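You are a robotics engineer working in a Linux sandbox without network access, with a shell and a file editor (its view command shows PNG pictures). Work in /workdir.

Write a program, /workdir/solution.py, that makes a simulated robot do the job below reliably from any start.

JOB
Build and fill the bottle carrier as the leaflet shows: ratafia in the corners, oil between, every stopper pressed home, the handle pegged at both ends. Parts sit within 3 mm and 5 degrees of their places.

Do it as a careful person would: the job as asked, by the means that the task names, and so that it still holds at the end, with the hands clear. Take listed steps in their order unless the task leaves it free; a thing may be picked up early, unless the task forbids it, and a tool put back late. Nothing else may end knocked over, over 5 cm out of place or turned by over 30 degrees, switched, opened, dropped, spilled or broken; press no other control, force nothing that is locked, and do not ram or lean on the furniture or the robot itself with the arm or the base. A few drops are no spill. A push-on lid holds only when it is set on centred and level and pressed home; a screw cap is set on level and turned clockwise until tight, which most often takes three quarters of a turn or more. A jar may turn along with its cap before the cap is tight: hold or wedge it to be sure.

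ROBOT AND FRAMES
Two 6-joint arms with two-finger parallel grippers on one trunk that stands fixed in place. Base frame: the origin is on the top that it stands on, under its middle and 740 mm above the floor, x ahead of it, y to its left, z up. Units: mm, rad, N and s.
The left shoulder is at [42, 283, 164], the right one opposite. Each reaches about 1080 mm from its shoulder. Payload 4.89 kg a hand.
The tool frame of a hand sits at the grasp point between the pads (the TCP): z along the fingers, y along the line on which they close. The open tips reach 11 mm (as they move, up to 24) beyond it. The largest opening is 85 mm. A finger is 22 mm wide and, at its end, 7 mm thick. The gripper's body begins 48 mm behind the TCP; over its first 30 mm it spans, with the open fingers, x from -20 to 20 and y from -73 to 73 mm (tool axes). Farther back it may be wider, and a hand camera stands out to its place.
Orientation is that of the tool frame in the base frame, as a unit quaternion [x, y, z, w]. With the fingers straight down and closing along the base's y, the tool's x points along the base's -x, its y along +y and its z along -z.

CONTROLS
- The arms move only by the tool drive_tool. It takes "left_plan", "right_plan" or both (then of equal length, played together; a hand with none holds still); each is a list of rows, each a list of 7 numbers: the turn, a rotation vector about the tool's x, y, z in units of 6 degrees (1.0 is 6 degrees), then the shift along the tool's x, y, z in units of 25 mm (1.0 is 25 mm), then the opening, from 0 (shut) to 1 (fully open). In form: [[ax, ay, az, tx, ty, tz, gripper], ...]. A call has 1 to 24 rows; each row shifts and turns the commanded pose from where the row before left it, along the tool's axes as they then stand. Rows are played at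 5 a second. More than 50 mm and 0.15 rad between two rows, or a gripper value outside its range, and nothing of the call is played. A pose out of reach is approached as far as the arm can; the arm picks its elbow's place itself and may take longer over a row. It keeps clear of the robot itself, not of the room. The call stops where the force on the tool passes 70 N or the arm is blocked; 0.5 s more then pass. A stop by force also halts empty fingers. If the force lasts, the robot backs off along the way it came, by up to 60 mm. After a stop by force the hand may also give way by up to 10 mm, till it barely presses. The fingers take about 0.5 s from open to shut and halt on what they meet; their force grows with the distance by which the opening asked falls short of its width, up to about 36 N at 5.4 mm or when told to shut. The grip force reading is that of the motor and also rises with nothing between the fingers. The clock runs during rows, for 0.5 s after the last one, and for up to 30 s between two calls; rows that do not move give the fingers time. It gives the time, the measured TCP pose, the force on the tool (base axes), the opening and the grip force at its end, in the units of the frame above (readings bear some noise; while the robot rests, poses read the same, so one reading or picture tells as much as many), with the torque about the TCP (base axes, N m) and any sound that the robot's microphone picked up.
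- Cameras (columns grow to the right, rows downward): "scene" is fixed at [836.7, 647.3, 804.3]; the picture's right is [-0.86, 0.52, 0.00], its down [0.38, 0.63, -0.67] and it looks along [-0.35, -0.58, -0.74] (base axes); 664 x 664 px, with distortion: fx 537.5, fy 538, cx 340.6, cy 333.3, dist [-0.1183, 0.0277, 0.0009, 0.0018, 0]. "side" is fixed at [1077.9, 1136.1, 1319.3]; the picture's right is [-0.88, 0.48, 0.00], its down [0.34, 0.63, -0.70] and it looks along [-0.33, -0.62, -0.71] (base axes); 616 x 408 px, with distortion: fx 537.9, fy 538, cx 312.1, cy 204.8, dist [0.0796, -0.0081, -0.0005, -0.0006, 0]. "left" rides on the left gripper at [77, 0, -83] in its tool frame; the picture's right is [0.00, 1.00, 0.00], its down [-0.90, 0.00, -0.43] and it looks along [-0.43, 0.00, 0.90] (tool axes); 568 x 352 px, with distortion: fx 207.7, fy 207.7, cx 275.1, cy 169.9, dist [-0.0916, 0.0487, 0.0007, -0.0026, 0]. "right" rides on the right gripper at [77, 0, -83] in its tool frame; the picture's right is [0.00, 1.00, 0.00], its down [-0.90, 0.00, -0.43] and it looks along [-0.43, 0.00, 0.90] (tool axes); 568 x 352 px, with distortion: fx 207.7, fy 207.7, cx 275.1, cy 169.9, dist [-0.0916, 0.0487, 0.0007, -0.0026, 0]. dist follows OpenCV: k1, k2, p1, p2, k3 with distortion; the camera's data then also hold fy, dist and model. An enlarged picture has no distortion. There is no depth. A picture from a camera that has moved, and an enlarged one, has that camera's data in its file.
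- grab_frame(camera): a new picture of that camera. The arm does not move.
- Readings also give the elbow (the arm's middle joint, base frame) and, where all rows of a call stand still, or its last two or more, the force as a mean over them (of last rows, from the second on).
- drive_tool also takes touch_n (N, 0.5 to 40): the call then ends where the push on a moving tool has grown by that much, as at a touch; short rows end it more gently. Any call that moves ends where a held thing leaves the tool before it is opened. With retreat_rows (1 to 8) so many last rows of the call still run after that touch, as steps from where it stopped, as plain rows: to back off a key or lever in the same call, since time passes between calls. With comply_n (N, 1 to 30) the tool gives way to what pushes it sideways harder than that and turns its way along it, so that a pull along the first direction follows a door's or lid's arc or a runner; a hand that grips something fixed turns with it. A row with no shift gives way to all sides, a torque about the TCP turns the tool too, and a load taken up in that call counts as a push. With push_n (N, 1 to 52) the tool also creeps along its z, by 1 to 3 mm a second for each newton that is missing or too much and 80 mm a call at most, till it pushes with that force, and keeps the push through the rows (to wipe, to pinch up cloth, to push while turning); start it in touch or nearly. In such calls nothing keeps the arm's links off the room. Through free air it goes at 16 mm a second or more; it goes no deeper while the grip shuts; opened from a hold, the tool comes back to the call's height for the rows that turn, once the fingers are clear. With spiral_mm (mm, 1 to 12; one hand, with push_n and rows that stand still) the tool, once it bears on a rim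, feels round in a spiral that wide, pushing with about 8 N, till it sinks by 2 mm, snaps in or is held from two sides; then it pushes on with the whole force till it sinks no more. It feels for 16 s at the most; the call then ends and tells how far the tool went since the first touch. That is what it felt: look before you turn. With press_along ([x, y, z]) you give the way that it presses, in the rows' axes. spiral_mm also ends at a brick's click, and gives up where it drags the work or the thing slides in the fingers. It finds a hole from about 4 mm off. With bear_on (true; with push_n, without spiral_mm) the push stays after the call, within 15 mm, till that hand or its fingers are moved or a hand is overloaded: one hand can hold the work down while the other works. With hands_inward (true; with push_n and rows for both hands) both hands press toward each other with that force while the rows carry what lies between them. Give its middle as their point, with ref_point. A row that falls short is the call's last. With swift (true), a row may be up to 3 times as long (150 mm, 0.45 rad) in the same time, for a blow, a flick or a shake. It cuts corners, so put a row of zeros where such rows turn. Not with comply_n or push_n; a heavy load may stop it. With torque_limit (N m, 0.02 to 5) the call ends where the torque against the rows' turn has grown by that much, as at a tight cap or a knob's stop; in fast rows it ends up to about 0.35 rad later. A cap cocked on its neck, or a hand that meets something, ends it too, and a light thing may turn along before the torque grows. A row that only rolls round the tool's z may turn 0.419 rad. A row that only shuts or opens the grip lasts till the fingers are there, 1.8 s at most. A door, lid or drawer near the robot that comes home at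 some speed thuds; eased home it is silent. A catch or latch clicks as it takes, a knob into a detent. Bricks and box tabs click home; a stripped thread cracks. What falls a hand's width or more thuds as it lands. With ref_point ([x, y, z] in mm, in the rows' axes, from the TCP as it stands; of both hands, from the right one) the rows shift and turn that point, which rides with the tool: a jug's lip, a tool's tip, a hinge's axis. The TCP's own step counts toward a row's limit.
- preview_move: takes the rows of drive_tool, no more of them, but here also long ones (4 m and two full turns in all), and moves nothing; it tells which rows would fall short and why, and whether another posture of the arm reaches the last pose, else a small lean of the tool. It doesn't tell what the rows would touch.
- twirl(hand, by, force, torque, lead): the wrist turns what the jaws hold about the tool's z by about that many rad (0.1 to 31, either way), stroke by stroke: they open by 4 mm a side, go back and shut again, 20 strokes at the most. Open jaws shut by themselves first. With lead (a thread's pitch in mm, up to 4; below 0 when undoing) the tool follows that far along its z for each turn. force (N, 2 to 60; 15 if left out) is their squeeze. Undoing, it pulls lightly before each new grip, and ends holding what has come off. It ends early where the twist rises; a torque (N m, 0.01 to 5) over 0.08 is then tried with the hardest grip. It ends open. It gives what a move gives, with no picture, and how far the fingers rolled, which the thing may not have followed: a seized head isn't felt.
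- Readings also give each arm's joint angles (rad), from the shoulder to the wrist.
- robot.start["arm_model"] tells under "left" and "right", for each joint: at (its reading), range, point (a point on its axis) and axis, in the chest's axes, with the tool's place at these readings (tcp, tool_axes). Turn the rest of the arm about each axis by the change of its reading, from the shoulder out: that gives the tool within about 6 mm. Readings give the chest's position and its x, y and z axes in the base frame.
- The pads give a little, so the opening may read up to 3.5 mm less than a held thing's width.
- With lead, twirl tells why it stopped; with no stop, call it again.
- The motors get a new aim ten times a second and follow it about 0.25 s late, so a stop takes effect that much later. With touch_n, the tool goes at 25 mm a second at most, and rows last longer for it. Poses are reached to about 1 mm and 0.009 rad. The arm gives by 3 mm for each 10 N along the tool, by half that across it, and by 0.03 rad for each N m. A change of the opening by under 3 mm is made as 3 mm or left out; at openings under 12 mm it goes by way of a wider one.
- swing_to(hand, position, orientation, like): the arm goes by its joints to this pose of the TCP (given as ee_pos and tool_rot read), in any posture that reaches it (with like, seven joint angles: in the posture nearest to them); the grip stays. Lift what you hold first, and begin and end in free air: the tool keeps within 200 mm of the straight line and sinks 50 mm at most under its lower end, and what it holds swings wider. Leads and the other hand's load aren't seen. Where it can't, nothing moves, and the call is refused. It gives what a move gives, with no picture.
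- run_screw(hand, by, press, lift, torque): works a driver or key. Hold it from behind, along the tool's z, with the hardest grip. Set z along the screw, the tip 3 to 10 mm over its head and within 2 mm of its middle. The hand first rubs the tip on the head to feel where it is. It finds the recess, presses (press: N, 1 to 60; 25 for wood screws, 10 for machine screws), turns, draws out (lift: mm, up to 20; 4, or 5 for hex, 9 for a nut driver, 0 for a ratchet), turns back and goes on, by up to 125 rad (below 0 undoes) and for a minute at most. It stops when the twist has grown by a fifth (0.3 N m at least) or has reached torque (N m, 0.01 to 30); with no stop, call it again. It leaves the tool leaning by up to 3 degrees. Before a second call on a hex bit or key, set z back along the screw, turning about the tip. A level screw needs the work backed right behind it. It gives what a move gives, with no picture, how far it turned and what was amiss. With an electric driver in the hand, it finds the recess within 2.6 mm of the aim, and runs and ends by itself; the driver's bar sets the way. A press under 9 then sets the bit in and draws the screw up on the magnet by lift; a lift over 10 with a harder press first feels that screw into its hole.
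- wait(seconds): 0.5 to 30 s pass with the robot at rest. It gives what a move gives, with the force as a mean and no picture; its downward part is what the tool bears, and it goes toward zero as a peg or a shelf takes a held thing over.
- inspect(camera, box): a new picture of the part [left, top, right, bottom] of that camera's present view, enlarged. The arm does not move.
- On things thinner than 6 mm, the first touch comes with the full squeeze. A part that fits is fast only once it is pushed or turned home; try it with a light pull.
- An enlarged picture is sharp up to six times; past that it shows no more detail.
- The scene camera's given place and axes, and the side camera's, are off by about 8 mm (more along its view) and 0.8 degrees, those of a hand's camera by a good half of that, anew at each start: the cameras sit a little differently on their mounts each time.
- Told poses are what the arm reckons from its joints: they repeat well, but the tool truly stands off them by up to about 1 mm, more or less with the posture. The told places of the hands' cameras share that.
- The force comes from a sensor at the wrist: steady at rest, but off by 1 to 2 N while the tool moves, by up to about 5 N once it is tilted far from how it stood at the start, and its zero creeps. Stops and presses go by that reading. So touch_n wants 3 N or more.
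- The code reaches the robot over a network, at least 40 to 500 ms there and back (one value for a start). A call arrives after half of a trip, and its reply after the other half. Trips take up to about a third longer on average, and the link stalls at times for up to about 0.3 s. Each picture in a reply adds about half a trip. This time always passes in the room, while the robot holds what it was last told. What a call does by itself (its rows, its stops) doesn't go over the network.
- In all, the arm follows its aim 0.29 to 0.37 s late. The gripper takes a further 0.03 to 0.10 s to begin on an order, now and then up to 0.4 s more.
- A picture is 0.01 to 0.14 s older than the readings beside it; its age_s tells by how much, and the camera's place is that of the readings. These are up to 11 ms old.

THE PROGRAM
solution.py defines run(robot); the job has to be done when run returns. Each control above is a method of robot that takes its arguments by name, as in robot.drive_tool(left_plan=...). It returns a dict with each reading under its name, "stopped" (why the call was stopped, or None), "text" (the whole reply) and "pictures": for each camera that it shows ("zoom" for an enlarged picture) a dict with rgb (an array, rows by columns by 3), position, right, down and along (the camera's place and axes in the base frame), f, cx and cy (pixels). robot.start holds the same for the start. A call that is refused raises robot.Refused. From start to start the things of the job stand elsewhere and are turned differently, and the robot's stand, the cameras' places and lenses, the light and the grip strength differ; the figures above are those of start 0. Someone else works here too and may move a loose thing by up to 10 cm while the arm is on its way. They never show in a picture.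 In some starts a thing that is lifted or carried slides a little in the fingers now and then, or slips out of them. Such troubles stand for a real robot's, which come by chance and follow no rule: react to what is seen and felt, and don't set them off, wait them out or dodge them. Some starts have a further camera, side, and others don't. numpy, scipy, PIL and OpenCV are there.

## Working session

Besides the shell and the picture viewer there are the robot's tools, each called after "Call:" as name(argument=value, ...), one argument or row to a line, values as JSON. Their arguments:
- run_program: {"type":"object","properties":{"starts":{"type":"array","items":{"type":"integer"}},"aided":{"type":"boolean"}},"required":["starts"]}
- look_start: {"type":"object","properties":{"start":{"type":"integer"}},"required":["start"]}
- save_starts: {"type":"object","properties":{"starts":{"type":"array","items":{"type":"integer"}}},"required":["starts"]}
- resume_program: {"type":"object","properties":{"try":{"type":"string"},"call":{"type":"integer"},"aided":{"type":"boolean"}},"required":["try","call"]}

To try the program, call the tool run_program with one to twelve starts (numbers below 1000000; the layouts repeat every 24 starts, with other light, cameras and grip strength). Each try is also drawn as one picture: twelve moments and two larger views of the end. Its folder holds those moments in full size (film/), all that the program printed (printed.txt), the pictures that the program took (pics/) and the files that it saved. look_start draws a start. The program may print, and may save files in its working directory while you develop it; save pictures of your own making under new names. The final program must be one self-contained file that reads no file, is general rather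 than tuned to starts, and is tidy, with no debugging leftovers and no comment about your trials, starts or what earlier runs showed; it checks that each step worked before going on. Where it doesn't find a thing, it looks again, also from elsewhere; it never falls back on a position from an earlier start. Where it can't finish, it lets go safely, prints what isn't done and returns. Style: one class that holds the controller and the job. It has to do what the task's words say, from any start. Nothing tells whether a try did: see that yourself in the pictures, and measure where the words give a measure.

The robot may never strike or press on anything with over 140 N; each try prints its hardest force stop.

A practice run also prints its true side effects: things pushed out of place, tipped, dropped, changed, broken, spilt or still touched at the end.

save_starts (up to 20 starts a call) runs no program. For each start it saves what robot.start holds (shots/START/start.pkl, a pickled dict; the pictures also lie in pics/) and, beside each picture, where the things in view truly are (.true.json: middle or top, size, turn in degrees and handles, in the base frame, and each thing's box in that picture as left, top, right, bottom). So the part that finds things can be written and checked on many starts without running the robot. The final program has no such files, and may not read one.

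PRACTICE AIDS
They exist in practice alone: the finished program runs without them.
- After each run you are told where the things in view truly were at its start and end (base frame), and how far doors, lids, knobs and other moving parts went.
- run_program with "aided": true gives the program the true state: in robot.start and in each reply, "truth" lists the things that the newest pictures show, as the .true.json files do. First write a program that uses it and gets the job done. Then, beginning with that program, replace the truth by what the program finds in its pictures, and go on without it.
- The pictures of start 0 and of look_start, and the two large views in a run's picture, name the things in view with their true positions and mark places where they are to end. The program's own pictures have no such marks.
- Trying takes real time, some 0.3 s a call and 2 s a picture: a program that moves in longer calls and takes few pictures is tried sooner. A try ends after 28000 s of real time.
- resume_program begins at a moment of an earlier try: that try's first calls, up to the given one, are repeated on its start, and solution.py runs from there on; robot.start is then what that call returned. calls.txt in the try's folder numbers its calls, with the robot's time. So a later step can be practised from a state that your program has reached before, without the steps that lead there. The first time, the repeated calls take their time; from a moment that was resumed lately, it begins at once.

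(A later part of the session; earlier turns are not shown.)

View /workdir/runs/079_start233/film.png

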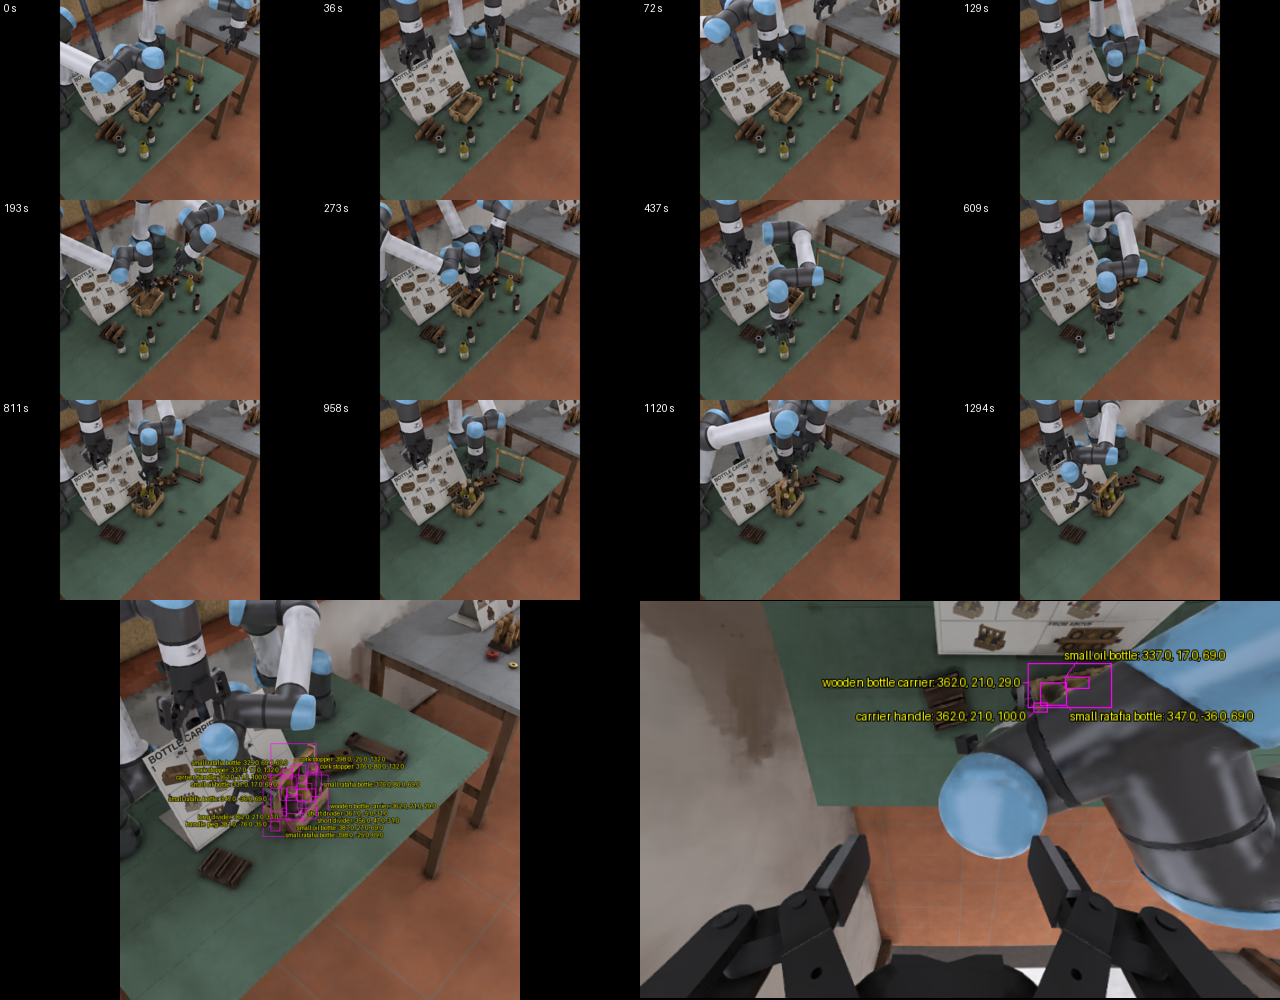

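```bash
cd /workdir; tail -12 runs/079_start233/calls.txt | cut -c1-400; echo; tail -8 runs/080_start247/calls.txt | cut -c1-400; ls runs/079_start233/film runs/079_start233/pics | tail -30; grep -n "def " solution.py | tail -40
```

```text
482 1264.8 s inspect
483 1271.7 s drive_tool
484 1272.1 s inspect
485 1274.7 s drive_tool
486 1276.5 s drive_tool
487 1278.7 s drive_tool
488 1281.4 s drive_tool
489 1284.5 s drive_tool
490 1286.7 s drive_tool
491 1289.1 s drive_tool
492 1292.4 s drive_tool
493 1293.9 s drive_tool

489 1300.6 s drive_tool
490 1302.9 s drive_tool
491 1305.7 s drive_tool
492 1308.6 s drive_tool
493 1310.9 s drive_tool
494 1313.2 s drive_tool
495 1316.6 s drive_tool
496 1318.2 s drive_tool
474_zoom.json
474_zoom.png
475_zoom.json
475_zoom.png
476_zoom.json
476_zoom.png
479_zoom.json
479_zoom.png
480_zoom.json
480_zoom.png
481_zoom.json
481_zoom.png
492_zoom.json
492_zoom.png
498_zoom.json
498_zoom.png
507_zoom.json
507_zoom.png
509_zoom.json
509_zoom.png
519_zoom.json
519_zoom.png
529_zoom.json
529_zoom.png
532_zoom.json
532_zoom.png
539_zoom.json
539_zoom.png
541_zoom.json
541_zoom.png
1756:    def imagine(self, test, carrier, filled):
1765:    def can_take(self, peg):
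1768:    def make_room(self):
1776:        def open_end(place, margin):
1781:        def will_do(carrier, margin):
1794:    def lay_ready(self, thing, seat):
1796:        def handy(pose):
1799:        def handy_at_the_end(pose):
1808:    def lay_open(self, handle):
1810:        def handy(pose):
1818:    def free_pegs(self):
1824:    def bring_to_hand(self, seat):
1841:    def watch(self, hand, points, normal, later):
1861:    def uncover(self, hand, points, blocks, most, stride):
1870:    def measure_carrier(self, hand):
1877:    def sight(self, hand, watched):
1891:    def over(self, hand, target, way):
1895:    def short_of(self, hand, target, back=Z):
1899:    def slide_in(self, hand, target, back, depth, slack, offsets, tip=(0, 0, 0), remedy=None):
1921:    def approach(self, hand, seat, target):
1930:    def rocking(self, hand, target, rise):
1936:    def coax(self, hand, target, weight):
1957:    def put_board(self, hand, seat, target):
1974:    def confirm(self, hand, thing, target):
1984:    def put_bottle(self, hand, seat, target):
1999:    def find_mouth(self, bottle, view):
2005:    def centre_bottle(self, hand, bottle, target):
2019:    def put_cork(self, hand, seat, target):
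2023:        def on_bottle():
2036:    def press_cork(self, seat):
2052:    def reach_over(self, point):
2065:    def put_peg(self, hand, seat, target):
2083:    def take_for(self, seat):
2099:    def fill(self, seat):
2109:    def lift_hands(self):
2114:    def build(self):
2129:    def undone(self):
2134:    def attempt(*steps):
2144:    def work(self):
2159:def run(robot):
```

```bash
cd /workdir; tail -120 solution.py
```

```text
        for force in (34, 40):
            if not self.feel(hand, -Z * 20, 4, 1.5) or not -2.5 < proud() < 9:
                raise Trouble("the cork is not where it was left")
            self.feel(hand, -Z * 22, force, 2)
            seat.pressed = abs(proud()) < (2.5 if self.read.get("heard") or force == 40 else 0.4)
            self.move(hand, above, pace=12)
            if seat.pressed:
                cork.pose = flat(*cork.pose[:2, 3], 0, seat.pose[2, 3])
                return self.rise(hand, 30)
        raise Trouble("a cork does not go home")

    def reach_over(self, point):
        """Brings the nearest hand that can get there to a point, fingers shut and down; returns the hand and its pose."""
        for hand in sorted(HANDS, key=lambda h: np.linalg.norm(self.tool(h)[:3, 3] - point)):
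            self.make_way(hand)
            if self.jaws[hand]:
                self.set_jaws(hand, 0)
            for spin in (0, 60, -60, 120, -120, 180):
                pose = hand_pose(point, heading_of(self.aim[hand]) + spin * DEG)
                lowered = self.arm_room(hand, self.posture(hand, shift(z=-30) @ pose), pack(self.obstacles()), self.rival(hand))
                if lowered > 0 and self.go(hand, pose):
                    return hand, pose
        raise Trouble("no hand can get over the cork")

    def put_peg(self, hand, seat, target):
        """Pushes a peg through its socket and the handle's leg until its head meets the socket."""
        outward = lambda: -(self.carrier.pose @ target)[:3, 0]
        for offsets in OFFSETS:
            self.approach(hand, seat, target)
            place = self.carrier.pose @ target
            view = self.look(hand, np.vstack([apply(self.tool(hand), self.carried(hand)), apply(place, X * 9)]), 10)
            self.measure_grip(hand, [view])
            hole = fit(HOLE, place, [view], [0, 3, 2.5, 0, 0, 0], blockers=self.in_the_way(self.carrier)[-2:])
            aimed = inv(self.carrier.pose) @ hole.pose if hole.share > 0.4 else target
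            if self.slide_in(hand, aimed, outward(), PIN_TIP - 9, 1.5, 1.5 * offsets, X * PIN_TIP):
                # The touch shoves the carrier on a little, so the peg has to follow it.
                self.move(hand, shift(*outward() * -5) @ self.aim[hand], pace=1)
                return self.let_go(hand, "carrier", 30, outward() * 25 + Z * 10)
        raise Trouble("the peg does not go in")

    # ------------------------------------------------------------ the job

    def take_for(self, seat):
        """Gets a part for a seat into a hand; returns the hand and the way round in which the part is to go in."""
        for _ in range(6):
            for hand, thing in self.load.items():
                if thing and thing.kind == seat.kind:
                    hold = Bag(hand=hand, thing=thing, grasp=thing.grasp, grip=thing.grip, lifted=self.aim[hand])
                    target = self.best_target(hold, seat)[1]
                    if target is not None:
                        return hand, target
            self.put_back()
            if seat.kind == "bottle":
                self.free_pegs()
            hold = self.choose(seat, self.suiting(seat))
            self.pick(hold) if hold else self.bring_to_hand(seat)
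        raise Trouble(f"there is no way to bring the {seat.kind} to its place")

    def fill(self, seat):
        """Puts a part into a seat."""
        hand, target = self.take_for(seat)
        thing = self.load[hand]
        put = {"bottle": self.put_bottle, "cork": self.put_cork, "peg": self.put_peg}.get(seat.kind, self.put_board)
        try:
            put(hand, seat, target)
        finally:
            seat.part = thing if thing.where == "carrier" else None

    def lift_hands(self):
        """Takes both hands straight up, clear of the things on the table."""
        for hand in HANDS:
            self.attempt(lambda: self.rise(hand, 200 - self.present_gauge(hand).lowest(self.aim[hand])))

    def build(self):
        """Does what is still to do, in the leaflet's order."""
        if not self.all_of("bottle", "carrier"):
            self.make_room()
        for seat in self.seats:
            filling = seat.part is None
            if filling:
                self.fill(seat)
            if seat.kind == "cork" and not seat.pressed:
                self.press_cork(seat)
            if self.leeway and filling:
                self.leeway = 0
                self.lift_hands()
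                self.survey()

    def undone(self):
        return [f"{seat.kind} not {'pressed home' if seat.part else 'in place'}" for seat in self.seats
                if seat.part is None or (seat.kind == "cork" and not seat.pressed)]

    @staticmethod
    def attempt(*steps):
        """Runs steps until one meets trouble, foreseen or not; returns whether none did."""
        try:
            for step in steps:
                step()
            return True
        except Exception as trouble:
            print("Trouble:", trouble)
            return False

    def work(self):
        """Builds, and after any trouble looks at everything anew, for as long as that gets it further."""
        setbacks = []
        while not self.attempt(self.lift_hands, self.survey, self.build):
            setbacks.append(len(self.undone()))
            if setbacks.count(setbacks[-1]) == TRIES or any(thing.where == "wedged" for thing in self.things):
                break
            if setbacks.count(setbacks[-1]) > 1:
                self.attempt(self.lift_hands, self.put_back)
        if not self.attempt(self.lift_hands, self.put_back):
            self.attempt(self.lift_hands, self.lay_aside)
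        self.attempt(self.lift_hands, *(lambda hand=hand: self.park(hand) for hand in HANDS))
        print("Not done: " + "; ".join(self.undone()) if self.undone() else "The carrier is built and filled.")


def run(robot):
    CarrierJob(robot).work()
```

```bash
cd /workdir; grep -n "def park" -A22 solution.py; grep -n "def rise" -A14 solution.py; grep -n "def let_go" -A26 solution.py; ls -la runs/079_start233/film
```

```text
1324:    def park(self, hand):
1325-        """Takes a hand up and aside, keeping what it holds upright; returns whether it is there."""
1326-        goal = self.home(hand)
1327-        if self.load[hand]:
1328-            goal = shift(*(goal - self.aim[hand])[:3, 3]) @ self.aim[hand]
1329-        return np.linalg.norm((goal - self.aim[hand])[:3, 3]) < 10 or self.go(hand, goal)
1330-
1331-    def make_way(self, hand):
1332-        """Parks the other hand; this one goes first if it has to."""
1333-        if not self.park(self.other(hand)):
1334-            self.park(hand)
1335-            self.park(self.other(hand))
1336-
1337-    def set_jaws(self, hand, width):
1338-        self.drive(hand, [self.aim[hand]] * 3, width)
1339-
1340-    def settle(self, hand, goal, tolerance=0.6, tip=(0, 0, 0), back=Z):
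1341-        """Corrects the aim until a point of the tool really stands as it would at the goal.
1342-
1343-        The joints stick on small steps, so each correction comes in anew from a little way back.
1344-        """
1345-        for _ in range(4):
1346-            miss = apply(goal, tip) - apply(self.tool(hand), tip)
1305:    def rise(self, hand, height):
1306-        """Lifts a hand straight up by that much, or as far as its arm has room."""
1307-        poses = self.clear_part(hand, line(self.aim[hand], shift(z=height) @ self.aim[hand], 15, ease=True))
1308-        if height > 0 and poses:
1309-            self.glide(hand, poses)
1310-
1311-    def go(self, hand, goal, width=None, **options):
1312-        """Takes the hand to the goal round everything known, if there is a way; returns whether there was."""
1313-        poses = self.route(self.present_gauge(hand), self.aim[hand], goal)
1314-        if poses:
1315-            self.glide(hand, poses, width, **options)
1316-        return bool(poses)
1317-
1318-    def travel(self, hand, goal, **options):
1319-        if not self.go(hand, goal, **options):
1685:    def let_go(self, hand, where, width, back):
1686-        """Opens the fingers and draws them back."""
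1687-        thing, self.load[hand] = self.load[hand], None
1688-        thing.where = where
1689-        self.place(thing, self.tool(hand) @ thing.grip)
1690-        self.set_jaws(hand, width)
1691-        self.move(hand, shift(*back) @ self.aim[hand], pace=15)
1692-
1693-    # ------------------------------------------------------------ making room
1694-
1695-    def free_places(self, thing, yaws, margin, rests=(UPRIGHT,)):
1696-        """Poses on the bare table, the nearest to the thing's own first."""
1697-        blocks, points = self.obstacles([thing]), SHAPES[thing.kind].skin
1698-        points = points[::len(points) // 400 + 1]
1699-        arm, reach = np.linalg.norm(points[:, :2], axis=1).max(), np.linalg.norm(points, axis=1).max()
1700-        ways = np.arange(-13, 14) * (45 if askew(thing.pose) else 20)
1701-        steps = [(x, y, yaw, rest) for x in ways for y in ways for yaw in yaws for rest in rests]
1702-        for x, y, yaw, rest in sorted(steps, key=lambda step: np.hypot(*step[:2]) + arm * abs(step[2])):
1703-            height = -apply(rest, points)[:, 2].min()
1704-            pose = flat(thing.pose[0, 3] + x, thing.pose[1, 3] + y, yaw_of(thing.pose) + yaw, height) @ rest
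1705-            covered = apply(pose, points)
1706-            outline = cv2.convexHull(covered[:, :2].astype(np.float32))[:, 0]
1707-            if all(within(self.table, corner) > 30 for corner in outline) and np.linalg.norm(pose[:2, 3]) > 170:
1708-                near = [b for b in blocks if apart(b[0], pose) < reach + margin + np.linalg.norm(b[1])]
1709-                if distance_to(near + POST, covered).min() > margin:
1710-                    yield pose
1711-
total 2420
drwxr-xr-x 2 agent agent   4096 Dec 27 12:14 .
drwxr-xr-x 4 agent agent   4096 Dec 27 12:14 ..
-rw-r--r-- 1 agent agent 205118 Jan  1  1970 00_0s.png
-rw-r--r-- 1 agent agent 206725 Jan  1  1970 01_36s.png
-rw-r--r-- 1 agent agent 205856 Jan  1  1970 02_72s.png
-rw-r--r-- 1 agent agent 205087 Jan  1  1970 03_129s.png
-rw-r--r-- 1 agent agent 206828 Jan  1  1970 04_193s.png
-rw-r--r-- 1 agent agent 206916 Jan  1  1970 05_273s.png
-rw-r--r-- 1 agent agent 202399 Jan  1  1970 06_437s.png
-rw-r--r-- 1 agent agent 201629 Jan  1  1970 07_609s.png
-rw-r--r-- 1 agent agent 200512 Jan  1  1970 08_811s.png
-rw-r--r-- 1 agent agent 201320 Jan  1  1970 09_958s.png
-rw-r--r-- 1 agent agent 200281 Jan  1  1970 10_1120s.png
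-rw-r--r-- 1 agent agent 199043 Jan  1  1970 11_1294s.png
```

View /workdir/runs/079_start233/film/11_1294s.png

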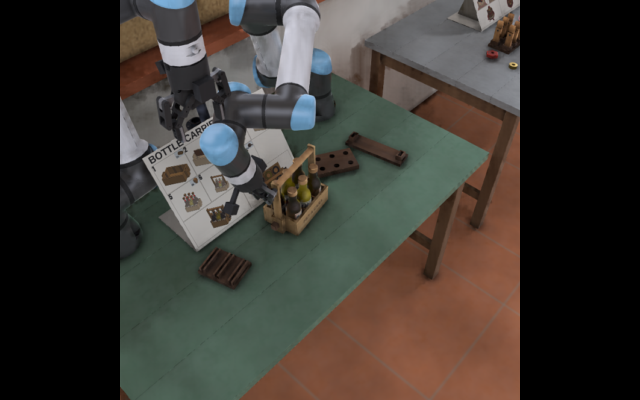

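```bash
cd /workdir; grep -n "def home" -A8 solution.py; grep -n "def route" -A50 solution.py; grep -n "def clear_part" -A14 solution.py; cat runs/079_start233/pics/541_zoom.json; ls runs/079_start233/pics | sort -n | tail -5
```

```text
1181:    def home(self, hand):
1182-        base = self.arms[hand].points[0]
1183-        return hand_pose([base[0] + 350, base[1] * 0.61, HIGH + 80])
1184-
1185-    def corners(self, gauge, start, goal):
1186-        """Poses that a way may pass: above its ends, farther out, toward the other arm, and at home."""
1187-        base, home = self.arms[gauge.hand].points[0], self.home(gauge.hand)
1188-        poses = [start, goal] + [home] * (not gauge.laden)
1189-        for end in (start, goal):
1217:    def route(self, gauge, start, goal):
1218-        """The rows' poses on a clear way, or None. Short ways that pass above the bottles are preferred."""
1219-        corners = self.corners(gauge, start, goal)
1220-        first, last = ends = corners[:2]
1221-        for end in ends:
1222-            end.angles = self.posture(gauge.hand, end.pose)
1223-            end.room = gauge.room(end.pose, end.angles)
1224-        if last.room < 0 or first.angles is None:
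1225-            return None
1226-        length = lambda a, b: np.linalg.norm((a.pose - b.pose)[:3, 3]) + 40 * (a is not b)
1227-        risk = lambda a, b: apart(a.pose, b.pose) * np.interp(min(a.low, b.low), (140, 154, 209), (3, 0.5, 0))
1228-        queue = [(0.0, 0, 0, 0.0, [])]
1229-        while queue:
1230-            guess, here, before, cost, rows = heapq.heappop(queue)
1231-            corner = corners[here]
1232-            if corner.rows is None and rows is None:
1233-                found = self.stretch(gauge, corners[before], corner, ends)
1234-                if found:
1235-                    toll = 25 * found[1]
1236-                    heapq.heappush(queue, (guess + toll, here, before, cost + toll, corners[before].rows + found[0]))
1237-            elif corner.rows is None:
1238-                corner.rows = rows
1239-                if corner is last:
1240-                    return rows
1241-                for k, then in enumerate(corners):
1242-                    total = cost + length(corner, then) + risk(corner, then)
1243-                    heapq.heappush(queue, (total + 1.2 * length(then, last), k, here, total, None))
1244-        return None
1245-
1246-    # ------------------------------------------------------------ moving
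1247-
1248-    def drive(self, hand, poses, width=None, **options):
1249-        """Plays the poses as rows; returns why the robot stopped, or None."""
1250-        if len(self.clear_part(hand, poses)) < len(poses):
1251-            raise Trouble(f"the {hand} arm has no room for its move")
1252-        self.jaws[hand] = self.jaws[hand] if width is None else width
1253-        for first in range(0, len(poses), 24):
1254-            chain = [self.aim[hand]] + poses[first:first + 24]
1255-            steps = [step_of(inv(a) @ b) for a, b in zip(chain, chain[1:])]
1256-            rows = [np.r_[s[3:] / (6 * DEG), s[:3] / 25, self.jaws[hand] / OPEN].tolist() for s in steps]
1257-            self.read = self.call("drive_tool", **{hand + "_plan": rows}, **options)
1258-            stopped = self.read["stopped"]
1259-            self.aim[hand] = self.tool(hand) if stopped else chain[-1]
1260-            if stopped and "row's line" in stopped:
1261-                way = unit(chain[-1][:3, 3] - chain[0][:3, 3])
1262-                self.aim[hand] = shift(*way * (way @ (self.tool(hand) - chain[0])[:3, 3])) @ chain[0]
1263-            self.check_loads()
1264-            short = "out of reach" in self.read["text"] and np.linalg.norm((self.tool(hand) - self.aim[hand])[:3, 3]) > 2.5
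1265-            if short or (stopped and "blocked" in stopped):
1266-                self.aim[hand] = self.tool(hand)
1267-                self.barred[hand].append(self.aim[hand])
1298:    def clear_part(self, hand, poses):
1299-        """The first of the poses, for as long as the arm's links stay clear."""
1300-        packed, rival, angles = pack(self.obstacles()), self.rival(hand), self.angles(hand)
1301-        limit = min(self.arm_room(hand, angles, packed, rival), 0) - 2
1302-        clear = [self.arm_room(hand, at, packed, rival) > limit for at in self.postures(hand, angles, poses)]
1303-        return poses[:(clear + [False]).index(False)]
1304-
1305-    def rise(self, hand, height):
1306-        """Lifts a hand straight up by that much, or as far as its arm has room."""
1307-        poses = self.clear_part(hand, line(self.aim[hand], shift(z=height) @ self.aim[hand], 15, ease=True))
1308-        if height > 0 and poses:
1309-            self.glide(hand, poses)
1310-
1311-    def go(self, hand, goal, width=None, **options):
1312-        """Takes the hand to the goal round everything known, if there is a way; returns whether there was."""
{"position": [416.3, -238.3, 99.6], "right": [-0.98, -0.199, 0.0017], "down": [-0.1285, 0.6392, 0.7583], "along": [-0.1521, 0.7429, -0.6519], "f": 899.0, "cx": 276.5, "cy": -35.0, "age_s": 0.054}532_zoom.png
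539_zoom.json
539_zoom.png
541_zoom.json
541_zoom.png
```

```bash
cd /workdir; ls -la . | head -60; ls -t /tmp/*.py /tmp/*.sh 2>/dev/null | head -40; ls dev 2>/dev/null
```

```text
total 152
drwxr-xr-x   8 agent agent   4096 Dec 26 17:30 .
drwxr-xr-x  22 root  root    4096 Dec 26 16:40 ..
drwxr-xr-x   2 agent agent   4096 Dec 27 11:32 __pycache__
drwxr-xr-x   2 agent agent   4096 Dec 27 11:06 dev
drwxr-xr-x   2 agent agent   4096 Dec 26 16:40 pics
drwxr-xr-x 228 agent agent  12288 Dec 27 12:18 runs
drwxr-xr-x  26 agent agent   4096 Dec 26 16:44 shots
-rw-r--r--   1 agent agent 112092 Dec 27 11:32 solution.py
drwxr-xr-x   3 agent agent   4096 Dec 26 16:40 start0
/tmp/final_b.py
/tmp/x_res.py
/tmp/wl.py
/tmp/e1.py
/tmp/st2.py
/tmp/lift.py
/tmp/rock.py
/tmp/st.py
/tmp/final_a.py
/tmp/e.py
/tmp/t24.py
/tmp/jam.py
/tmp/lg.sh
/tmp/one.py
/tmp/t23.py
/tmp/patch.py
/tmp/t22.py
/tmp/t21.py
/tmp/t20.py
/tmp/t19.py
/tmp/t17.py
/tmp/t18.py
/tmp/t16.py
/tmp/mc_h.py
/tmp/t9.py
/tmp/t15.py
/tmp/t14.py
/tmp/t13.py
/tmp/t12.py
/tmp/t11.py
/tmp/t10.py
/tmp/p_drop.py
/tmp/q6.py
/tmp/q5.py
/tmp/q4.py
/tmp/q3.py
/tmp/q2.py
/tmp/p_probe.py
/tmp/q1.py
/tmp/x_sill.py
ed.py
lay.py
lib.py
meas.py
mk.sh
mont.py
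p1_geom.py
p2_parts.py
p3_vision.py
p4_search.py
p5_core.py
p6_job.py
probe_lib.py
res.py
shares.py
show.py
sim.py
worlds.pkl
worlds.py
x_collect.py
x_dev.py
x_drop.py
x_fake.py
x_wedge.py
x_wedge2.py
```

```bash
cd /workdir; sed -n 985,1335p solution.py
```

```text
        return result

    guesses = [nudge(np.r_[place, rotvec]) for place, rotvec in zip(places, Rotation.from_matrix(turns).as_rotvec())]
    results = sorted(map(fitted, guesses), key=lambda result: -result.merit)[:2]
    results += [fitted(result.pose @ shift(*middle) @ turn(axis * np.pi)) for result in results for axis in (X, Y, Z)]
    best = max(results, key=lambda result: result.merit)
    best.pose = at_rest(kind, best.pose)
    return best


def at_rest(kind, pose):
    """A pose that looks the same: the best way up, and level with the table if it is nearly so."""
    axis, step = {"cork": (Z, 2), "bottle": (Z, 2), "peg": (X, 90)}.get(kind, (Z, 180))
    pose = max((pose @ turn(axis * spin * DEG) for spin in range(0, 360, step)), key=lambda at: at[2, 0] + at[2, 2])
    points, up = SHAPES[kind].skin, pose[2, :3]
    middle, tilt = points.mean(axis=0), np.cross(np.round(up), up)
    level = pose @ shift(*middle) @ turn(tilt) @ shift(*-middle)
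    height = apply(level, points)[:, 2].min()
    return shift(z=-height) @ level if abs(up).max() > np.cos(5 * DEG) and abs(height) < 3 else pose


# ---------------------------------------------------------------- the controller and the job

OPEN = 85.0
HIGH = 430.0
AMPLE = 22.0
LIFT = 35.0
WIDE_BOX, PADS_BOX = (85, 0, 465, 235), (145, 150, 405, 311)
TRIES = 4
NOTHING = np.zeros((0, 3))
# Where a part's tip tries to enter, in rounds with a new look before each.
OFFSETS = np.array([[(0, 0), (0, 0), (0.5, 0), (-0.5, 0), (0, 0.5)], [(0, 0), (0, -0.5), (0.9, 0.4), (-0.9, -0.4), (-0.4, 0.9)],
                    [(0.4, -0.9), (1.4, 0), (-1.4, 0), (0, 1.3), (0, -1.3)]])
LOOSE = ("handle", "long divider", "short divider", "cork", "bottle", "peg")
HOLDERS = {"long divider": "rack", "short divider": "rack", "cork": "tray", "handle": "stand"}


class Trouble(Exception):
    """A step did not work out."""


class CarrierJob:
    def __init__(self, robot):
        self.robot = robot
        self.read = robot.start
        chest = shift(*robot.start["chest position"])
        chest[:3, :3] = np.array(robot.start["chest axes"], float).T
        self.arms = {hand: self.arm_from(robot.start["arm_model"][hand], chest) for hand in HANDS}
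        self.aim = {hand: self.tool(hand) for hand in HANDS}
        self.jaws = {hand: OPEN for hand in HANDS}
        self.load = {hand: None for hand in HANDS}
        self.mount = {hand: CAMERA.copy() for hand in HANDS}
        self.lens = {hand: robot.start["pictures"][hand] for hand in HANDS}
        self.told_mount = {hand: [inv(self.tool(hand)) @ camera_pose(self.lens[hand])] for hand in HANDS}
        self.barred = {hand: [] for hand in HANDS}
        self.skins = {}
        self.things = []
        self.upset = set()
        self.leeway = 0
        self.walls = walls(np.inf, True) + walls(np.inf, False)[1:]
        self.table = None
        self.carrier = None
        self.seats = seats()

    # ------------------------------------------------------------ readings

    @staticmethod
    def arm_from(model, chest):
        tool = shift(*model["tcp"])
        tool[:3, :3] = Rotation.from_matrix(np.array(model["tool_axes"], float).T).as_matrix()
        spheres = arm_spheres(model)
        return Bag(at=np.array(model["at"], float), range=np.array(model["range"], float), tool=chest @ tool,
                   points=apply(chest, model["point"]), axes=unit(np.array(model["axis"], float) @ chest[:3, :3].T),
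                   links=spheres[:, 0].astype(int), middles=apply(chest, spheres[:, 1:4]), radii=spheres[:, 4])

    def tool(self, hand):
        pose = shift(*self.read[hand + "_ee_pos"])
        pose[:3, :3] = Rotation.from_quat(self.read[hand + "_tool_rot"]).as_matrix()
        return pose

    def angles(self, hand):
        return np.array(self.read[hand + "_joint angles"], float)

    def force(self, hand):
        return np.array(self.read[hand + "_force"], float)

    def width(self, hand):
        return max(self.read[hand + "_width"], 0.0)

    @staticmethod
    def other(hand):
        return HANDS[hand == HANDS[0]]

    def all_of(self, kind, where=None):
        return [t for t in self.things if t.kind == kind and where in (None, t.where)]

    def lose(self, thing):
        """Strikes a loose part off the list; one that stood in a holder may now lie anyhow."""
        self.things = [t for t in self.things if t is not thing or t.where != "table"]
        self.upset |= HOLDERS.keys() & {thing.kind}

    # ------------------------------------------------------------ keeping clear

    def cramped(self, why):
        """The trouble of finding no way. The next try may let a shoulder nudge the loose leaflet a little further."""
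        self.leeway = min(self.leeway + 12, 36)
        return Trouble(why)

    def blocks_of(self, *kinds):
        return [b for t in self.things if t.kind in kinds for b in placed(t.pose, SHAPES[t.kind].blocks)]

    def obstacles(self, skip=()):
        things = [t for t in self.things if t.where != "hand" and not any(t is s for s in skip)]
        return POST + self.walls + [b for t in things for b in placed(t.pose, SHAPES[t.kind].blocks)]

    def spheres(self, hand, angles):
        """The middles and radii of the spheres round an arm, the hand's last."""
        arm = self.arms[hand]
        poses = link_poses(arm, angles)
        links = poses[arm.links]
        middles = (links[:, :3, :3] @ arm.middles[..., None])[..., 0] + links[:, :3, 3]
        middles = np.vstack([middles, apply(poses[-1] @ arm.tool, HAND_SPHERES[:, :3])])
        return middles, np.r_[arm.radii, HAND_SPHERES[:, 3]]

    def hand_skin(self, width):
        if round(width) not in self.skins:
            self.skins[round(width)] = skin(hand_blocks(round(width)) + CAMERA_BODY, 11)
        return self.skins[round(width)]

    def arm_room(self, hand, angles, packed, rival, held=NOTHING):
        """How near an arm's links come to the packed blocks, to its own hand and the held points, and to the other arm."""
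        if angles is None:
            return -np.inf
        middles, radii = self.spheres(hand, angles)
        links, last = slice(0, -len(HAND_SPHERES)), slice(-len(HAND_SPHERES) - 6, None)
        upper = np.flatnonzero(self.arms[hand].links <= 1)
        leeway = self.leeway * np.outer((packed[2] == SHEET[1]).all(axis=1), self.arms[hand].links <= 1)
        room = (distances(packed, middles[links]) - radii[links] + leeway).min()
        own = np.vstack([middles[last], held]), np.r_[radii[last], np.zeros(len(held))]
        room = min(room, gap((middles[upper], radii[upper]), own))
        return room if rival is None else min(room, gap((middles, radii), rival) - 12)

    def gauge(self, hand, width, blocks, carried=NOTHING, rival=None, wanted=()):
        """A function that tells how much room, up to AMPLE, the arm, the hand and its load have at a pose.

        The wanted blocks are in the way of the arm's links alone.
        """
        packed, all_packed, points = pack(blocks), pack([*blocks, *wanted]), np.vstack([self.hand_skin(width), carried])
        cells, cell_of = np.unique(np.round(points / 30) * 30, axis=0, return_inverse=True)
        lowest = lambda pose: apply(pose, points)[:, 2].min()

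        def room(pose, angles):
            least = min(AMPLE, self.arm_room(hand, angles, all_packed, rival, apply(pose, carried)), lowest(pose) + 6)
            close = distances(packed, apply(pose, cells)) < least + 26
            if close.any():
                near = [column[close.any(axis=1)] for column in packed]
                least = min(least, distances(near, apply(pose, points[close.any(axis=0)[cell_of.ravel()]])).min())
            return least

        return Bag(hand=hand, room=room, lowest=lowest, laden=len(carried) > 0)

    def present_gauge(self, hand):
        return self.gauge(hand, self.jaws[hand], self.obstacles(), self.carried(hand), self.rival(hand))

    def posture(self, hand, pose):
        """The joint angles for a pose, whichever way the wrist has to turn to get there."""
        arm = self.arms[hand]
        seed = arm.at.copy()
        seed[-1] += wrap(heading_of(pose) - heading_of(arm.tool)) * np.sign(arm.axes[-1, 2])
        return follow(arm, seed, pose, unwind=True)

    def postures(self, hand, angles, poses):
        """The joint angles at poses that follow closely on one another; None from where they are out of reach."""
        for pose in poses:
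            angles = None if angles is None else follow(self.arms[hand], angles, pose)
            yield angles

    def room(self, gauge, poses, enough=0.0):
        """The least room along the poses; the search ends once it is not enough."""
        least = AMPLE
        for pose, angles in zip(poses, self.postures(gauge.hand, self.posture(gauge.hand, poses[0]), poses)):
            least = min(least, gauge.room(pose, angles))
            if least <= enough:
                break
        return least

    def carried(self, hand):
        thing = self.load[hand]
        return NOTHING if thing is None else apply(thing.grip, SHAPES[thing.kind].skin)

    def rival(self, hand, pose=None):
        """The spheres round the other arm as it stands, or as it would with its tool at a pose."""
        other = self.other(hand)
        angles = None if pose is None else self.posture(other, pose)
        return self.spheres(other, self.angles(other) if angles is None else angles)

    def home(self, hand):
        base = self.arms[hand].points[0]
        return hand_pose([base[0] + 350, base[1] * 0.61, HIGH + 80])

    def corners(self, gauge, start, goal):
        """Poses that a way may pass: above its ends, farther out, toward the other arm, and at home."""
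        base, home = self.arms[gauge.hand].points[0], self.home(gauge.hand)
        poses = [start, goal] + [home] * (not gauge.laden)
        for end in (start, goal):
            out = unit((end[:3, 3] - base) * [1, 1, 0])
            rises = [45] + [z - gauge.lowest(end) for z in (155, 210, 290) if z > gauge.lowest(end) + 10]
            asides = (0 * X, out * 110, out * 220, out * -90, Y * -120 * np.sign(base[1]))
            poses += [shift(*aside + Z * rise) @ end for rise in rises for aside in asides]
            poses.append(shift(*(home - end)[:3, 3]) @ end)
        return [Bag(pose=pose, low=gauge.lowest(pose), heading=heading_of(pose), rows=None) for pose in poses]

    def stretch(self, gauge, a, b, ends):
        """The rows from one corner to the next and by how much they lack good room; None if they are not clear."""
        if not hasattr(b, "angles"):
            b.angles = self.posture(gauge.hand, b.pose)
            b.room = gauge.room(b.pose, b.angles)
        allowed = lambda pose, slope: min(end.room - 2 + np.linalg.norm((pose - end.pose)[:3, 3]) * slope for end in ends)
        if b.room < min(4, allowed(b.pose, 0.025)):
            return None
        spin = (b.angles[-1] - a.angles[-1]) * np.sign(self.arms[gauge.hand].axes[-1, 2])
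        laps = round((spin - wrap(b.heading - a.heading)) / (2 * np.pi))
        pace = 20 if min(a.low, b.low) < 190 and apart(a.pose, b.pose) > 20 else 30 if gauge.laden else 48
        rows, lack = line(a.pose, b.pose, pace, 0.11 if gauge.laden else 0.14, laps, ease=True), 0.0
        for pose, angles in zip(rows, self.postures(gauge.hand, a.angles, rows)):
            room = gauge.room(pose, angles)
            barred = any(unlike(pose, bar) < min(40, unlike(a.pose, bar)) for bar in self.barred[gauge.hand])
            if barred or room < min(4, allowed(pose, 0.025)):
                return None
            lack = max(lack, min(15, allowed(pose, 0.08)) - room)
        return rows, lack

    def route(self, gauge, start, goal):
        """The rows' poses on a clear way, or None. Short ways that pass above the bottles are preferred."""
        corners = self.corners(gauge, start, goal)
        first, last = ends = corners[:2]
        for end in ends:
            end.angles = self.posture(gauge.hand, end.pose)
            end.room = gauge.room(end.pose, end.angles)
        if last.room < 0 or first.angles is None:
            return None
        length = lambda a, b: np.linalg.norm((a.pose - b.pose)[:3, 3]) + 40 * (a is not b)
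        risk = lambda a, b: apart(a.pose, b.pose) * np.interp(min(a.low, b.low), (140, 154, 209), (3, 0.5, 0))
        queue = [(0.0, 0, 0, 0.0, [])]
        while queue:
            guess, here, before, cost, rows = heapq.heappop(queue)
            corner = corners[here]
            if corner.rows is None and rows is None:
                found = self.stretch(gauge, corners[before], corner, ends)
                if found:
                    toll = 25 * found[1]
                    heapq.heappush(queue, (guess + toll, here, before, cost + toll, corners[before].rows + found[0]))
            elif corner.rows is None:
                corner.rows = rows
                if corner is last:
                    return rows
                for k, then in enumerate(corners):
                    total = cost + length(corner, then) + risk(corner, then)
                    heapq.heappush(queue, (total + 1.2 * length(then, last), k, here, total, None))
        return None

    # ------------------------------------------------------------ moving

    def drive(self, hand, poses, width=None, **options):
        """Plays the poses as rows; returns why the robot stopped, or None."""
        if len(self.clear_part(hand, poses)) < len(poses):
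            raise Trouble(f"the {hand} arm has no room for its move")
        self.jaws[hand] = self.jaws[hand] if width is None else width
        for first in range(0, len(poses), 24):
            chain = [self.aim[hand]] + poses[first:first + 24]
            steps = [step_of(inv(a) @ b) for a, b in zip(chain, chain[1:])]
            rows = [np.r_[s[3:] / (6 * DEG), s[:3] / 25, self.jaws[hand] / OPEN].tolist() for s in steps]
            self.read = self.call("drive_tool", **{hand + "_plan": rows}, **options)
            stopped = self.read["stopped"]
            self.aim[hand] = self.tool(hand) if stopped else chain[-1]
            if stopped and "row's line" in stopped:
                way = unit(chain[-1][:3, 3] - chain[0][:3, 3])
                self.aim[hand] = shift(*way * (way @ (self.tool(hand) - chain[0])[:3, 3])) @ chain[0]
            self.check_loads()
            short = "out of reach" in self.read["text"] and np.linalg.norm((self.tool(hand) - self.aim[hand])[:3, 3]) > 2.5
            if short or (stopped and "blocked" in stopped):
                self.aim[hand] = self.tool(hand)
                self.barred[hand].append(self.aim[hand])
                raise Trouble(f"the {hand} arm could not go on")
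            if stopped:
                return stopped
        return None

    def call(self, control, **arguments):
        try:
            return getattr(self.robot, control)(**arguments)
        except self.robot.Refused as refusal:
            raise Trouble(f"{control} was refused: {refusal}") from None

    def check_loads(self):
        """Notices a part that has left the fingers."""
        for hand, thing in self.load.items():
            if thing and self.width(hand) < thing.grasp.thick / 2:
                thing.where, self.load[hand] = "fixed" if thing is self.carrier else "table", None
                self.lose(thing)
                raise Trouble(f"the {thing.kind} slipped out of the fingers")

    def move(self, hand, goal, width=None, pace=25.0):
        """A straight move that ends at rest in free air."""
        self.glide(hand, line(self.aim[hand], goal, pace, 0.11, ease=True), width)

    def glide(self, hand, poses, width=None, **options):
        stopped = self.drive(hand, poses + poses[-1:], width, **options)
        error, astray = step_of(inv(self.aim[hand]) @ self.tool(hand)), unlike(self.aim[hand], self.tool(hand))
        self.aim[hand] = self.aim[hand] @ nudge(error * (1.0 if astray > 2.5 else 0.3))
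        if stopped or astray > 15:
            raise Trouble(f"the {hand} hand did not get where it was sent: {stopped}")

    def clear_part(self, hand, poses):
        """The first of the poses, for as long as the arm's links stay clear."""
        packed, rival, angles = pack(self.obstacles()), self.rival(hand), self.angles(hand)
        limit = min(self.arm_room(hand, angles, packed, rival), 0) - 2
        clear = [self.arm_room(hand, at, packed, rival) > limit for at in self.postures(hand, angles, poses)]
        return poses[:(clear + [False]).index(False)]

    def rise(self, hand, height):
        """Lifts a hand straight up by that much, or as far as its arm has room."""
        poses = self.clear_part(hand, line(self.aim[hand], shift(z=height) @ self.aim[hand], 15, ease=True))
        if height > 0 and poses:
            self.glide(hand, poses)

    def go(self, hand, goal, width=None, **options):
        """Takes the hand to the goal round everything known, if there is a way; returns whether there was."""
        poses = self.route(self.present_gauge(hand), self.aim[hand], goal)
        if poses:
            self.glide(hand, poses, width, **options)
        return bool(poses)

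    def travel(self, hand, goal, **options):
        if not self.go(hand, goal, **options):
            self.make_way(hand)
            if not self.go(hand, goal, **options):
                raise Trouble(f"no clear way for the {hand} hand")

    def park(self, hand):
        """Takes a hand up and aside, keeping what it holds upright; returns whether it is there."""
        goal = self.home(hand)
        if self.load[hand]:
            goal = shift(*(goal - self.aim[hand])[:3, 3]) @ self.aim[hand]
        return np.linalg.norm((goal - self.aim[hand])[:3, 3]) < 10 or self.go(hand, goal)

    def make_way(self, hand):
        """Parks the other hand; this one goes first if it has to."""
        if not self.park(self.other(hand)):
            self.park(hand)
            self.park(self.other(hand))
```

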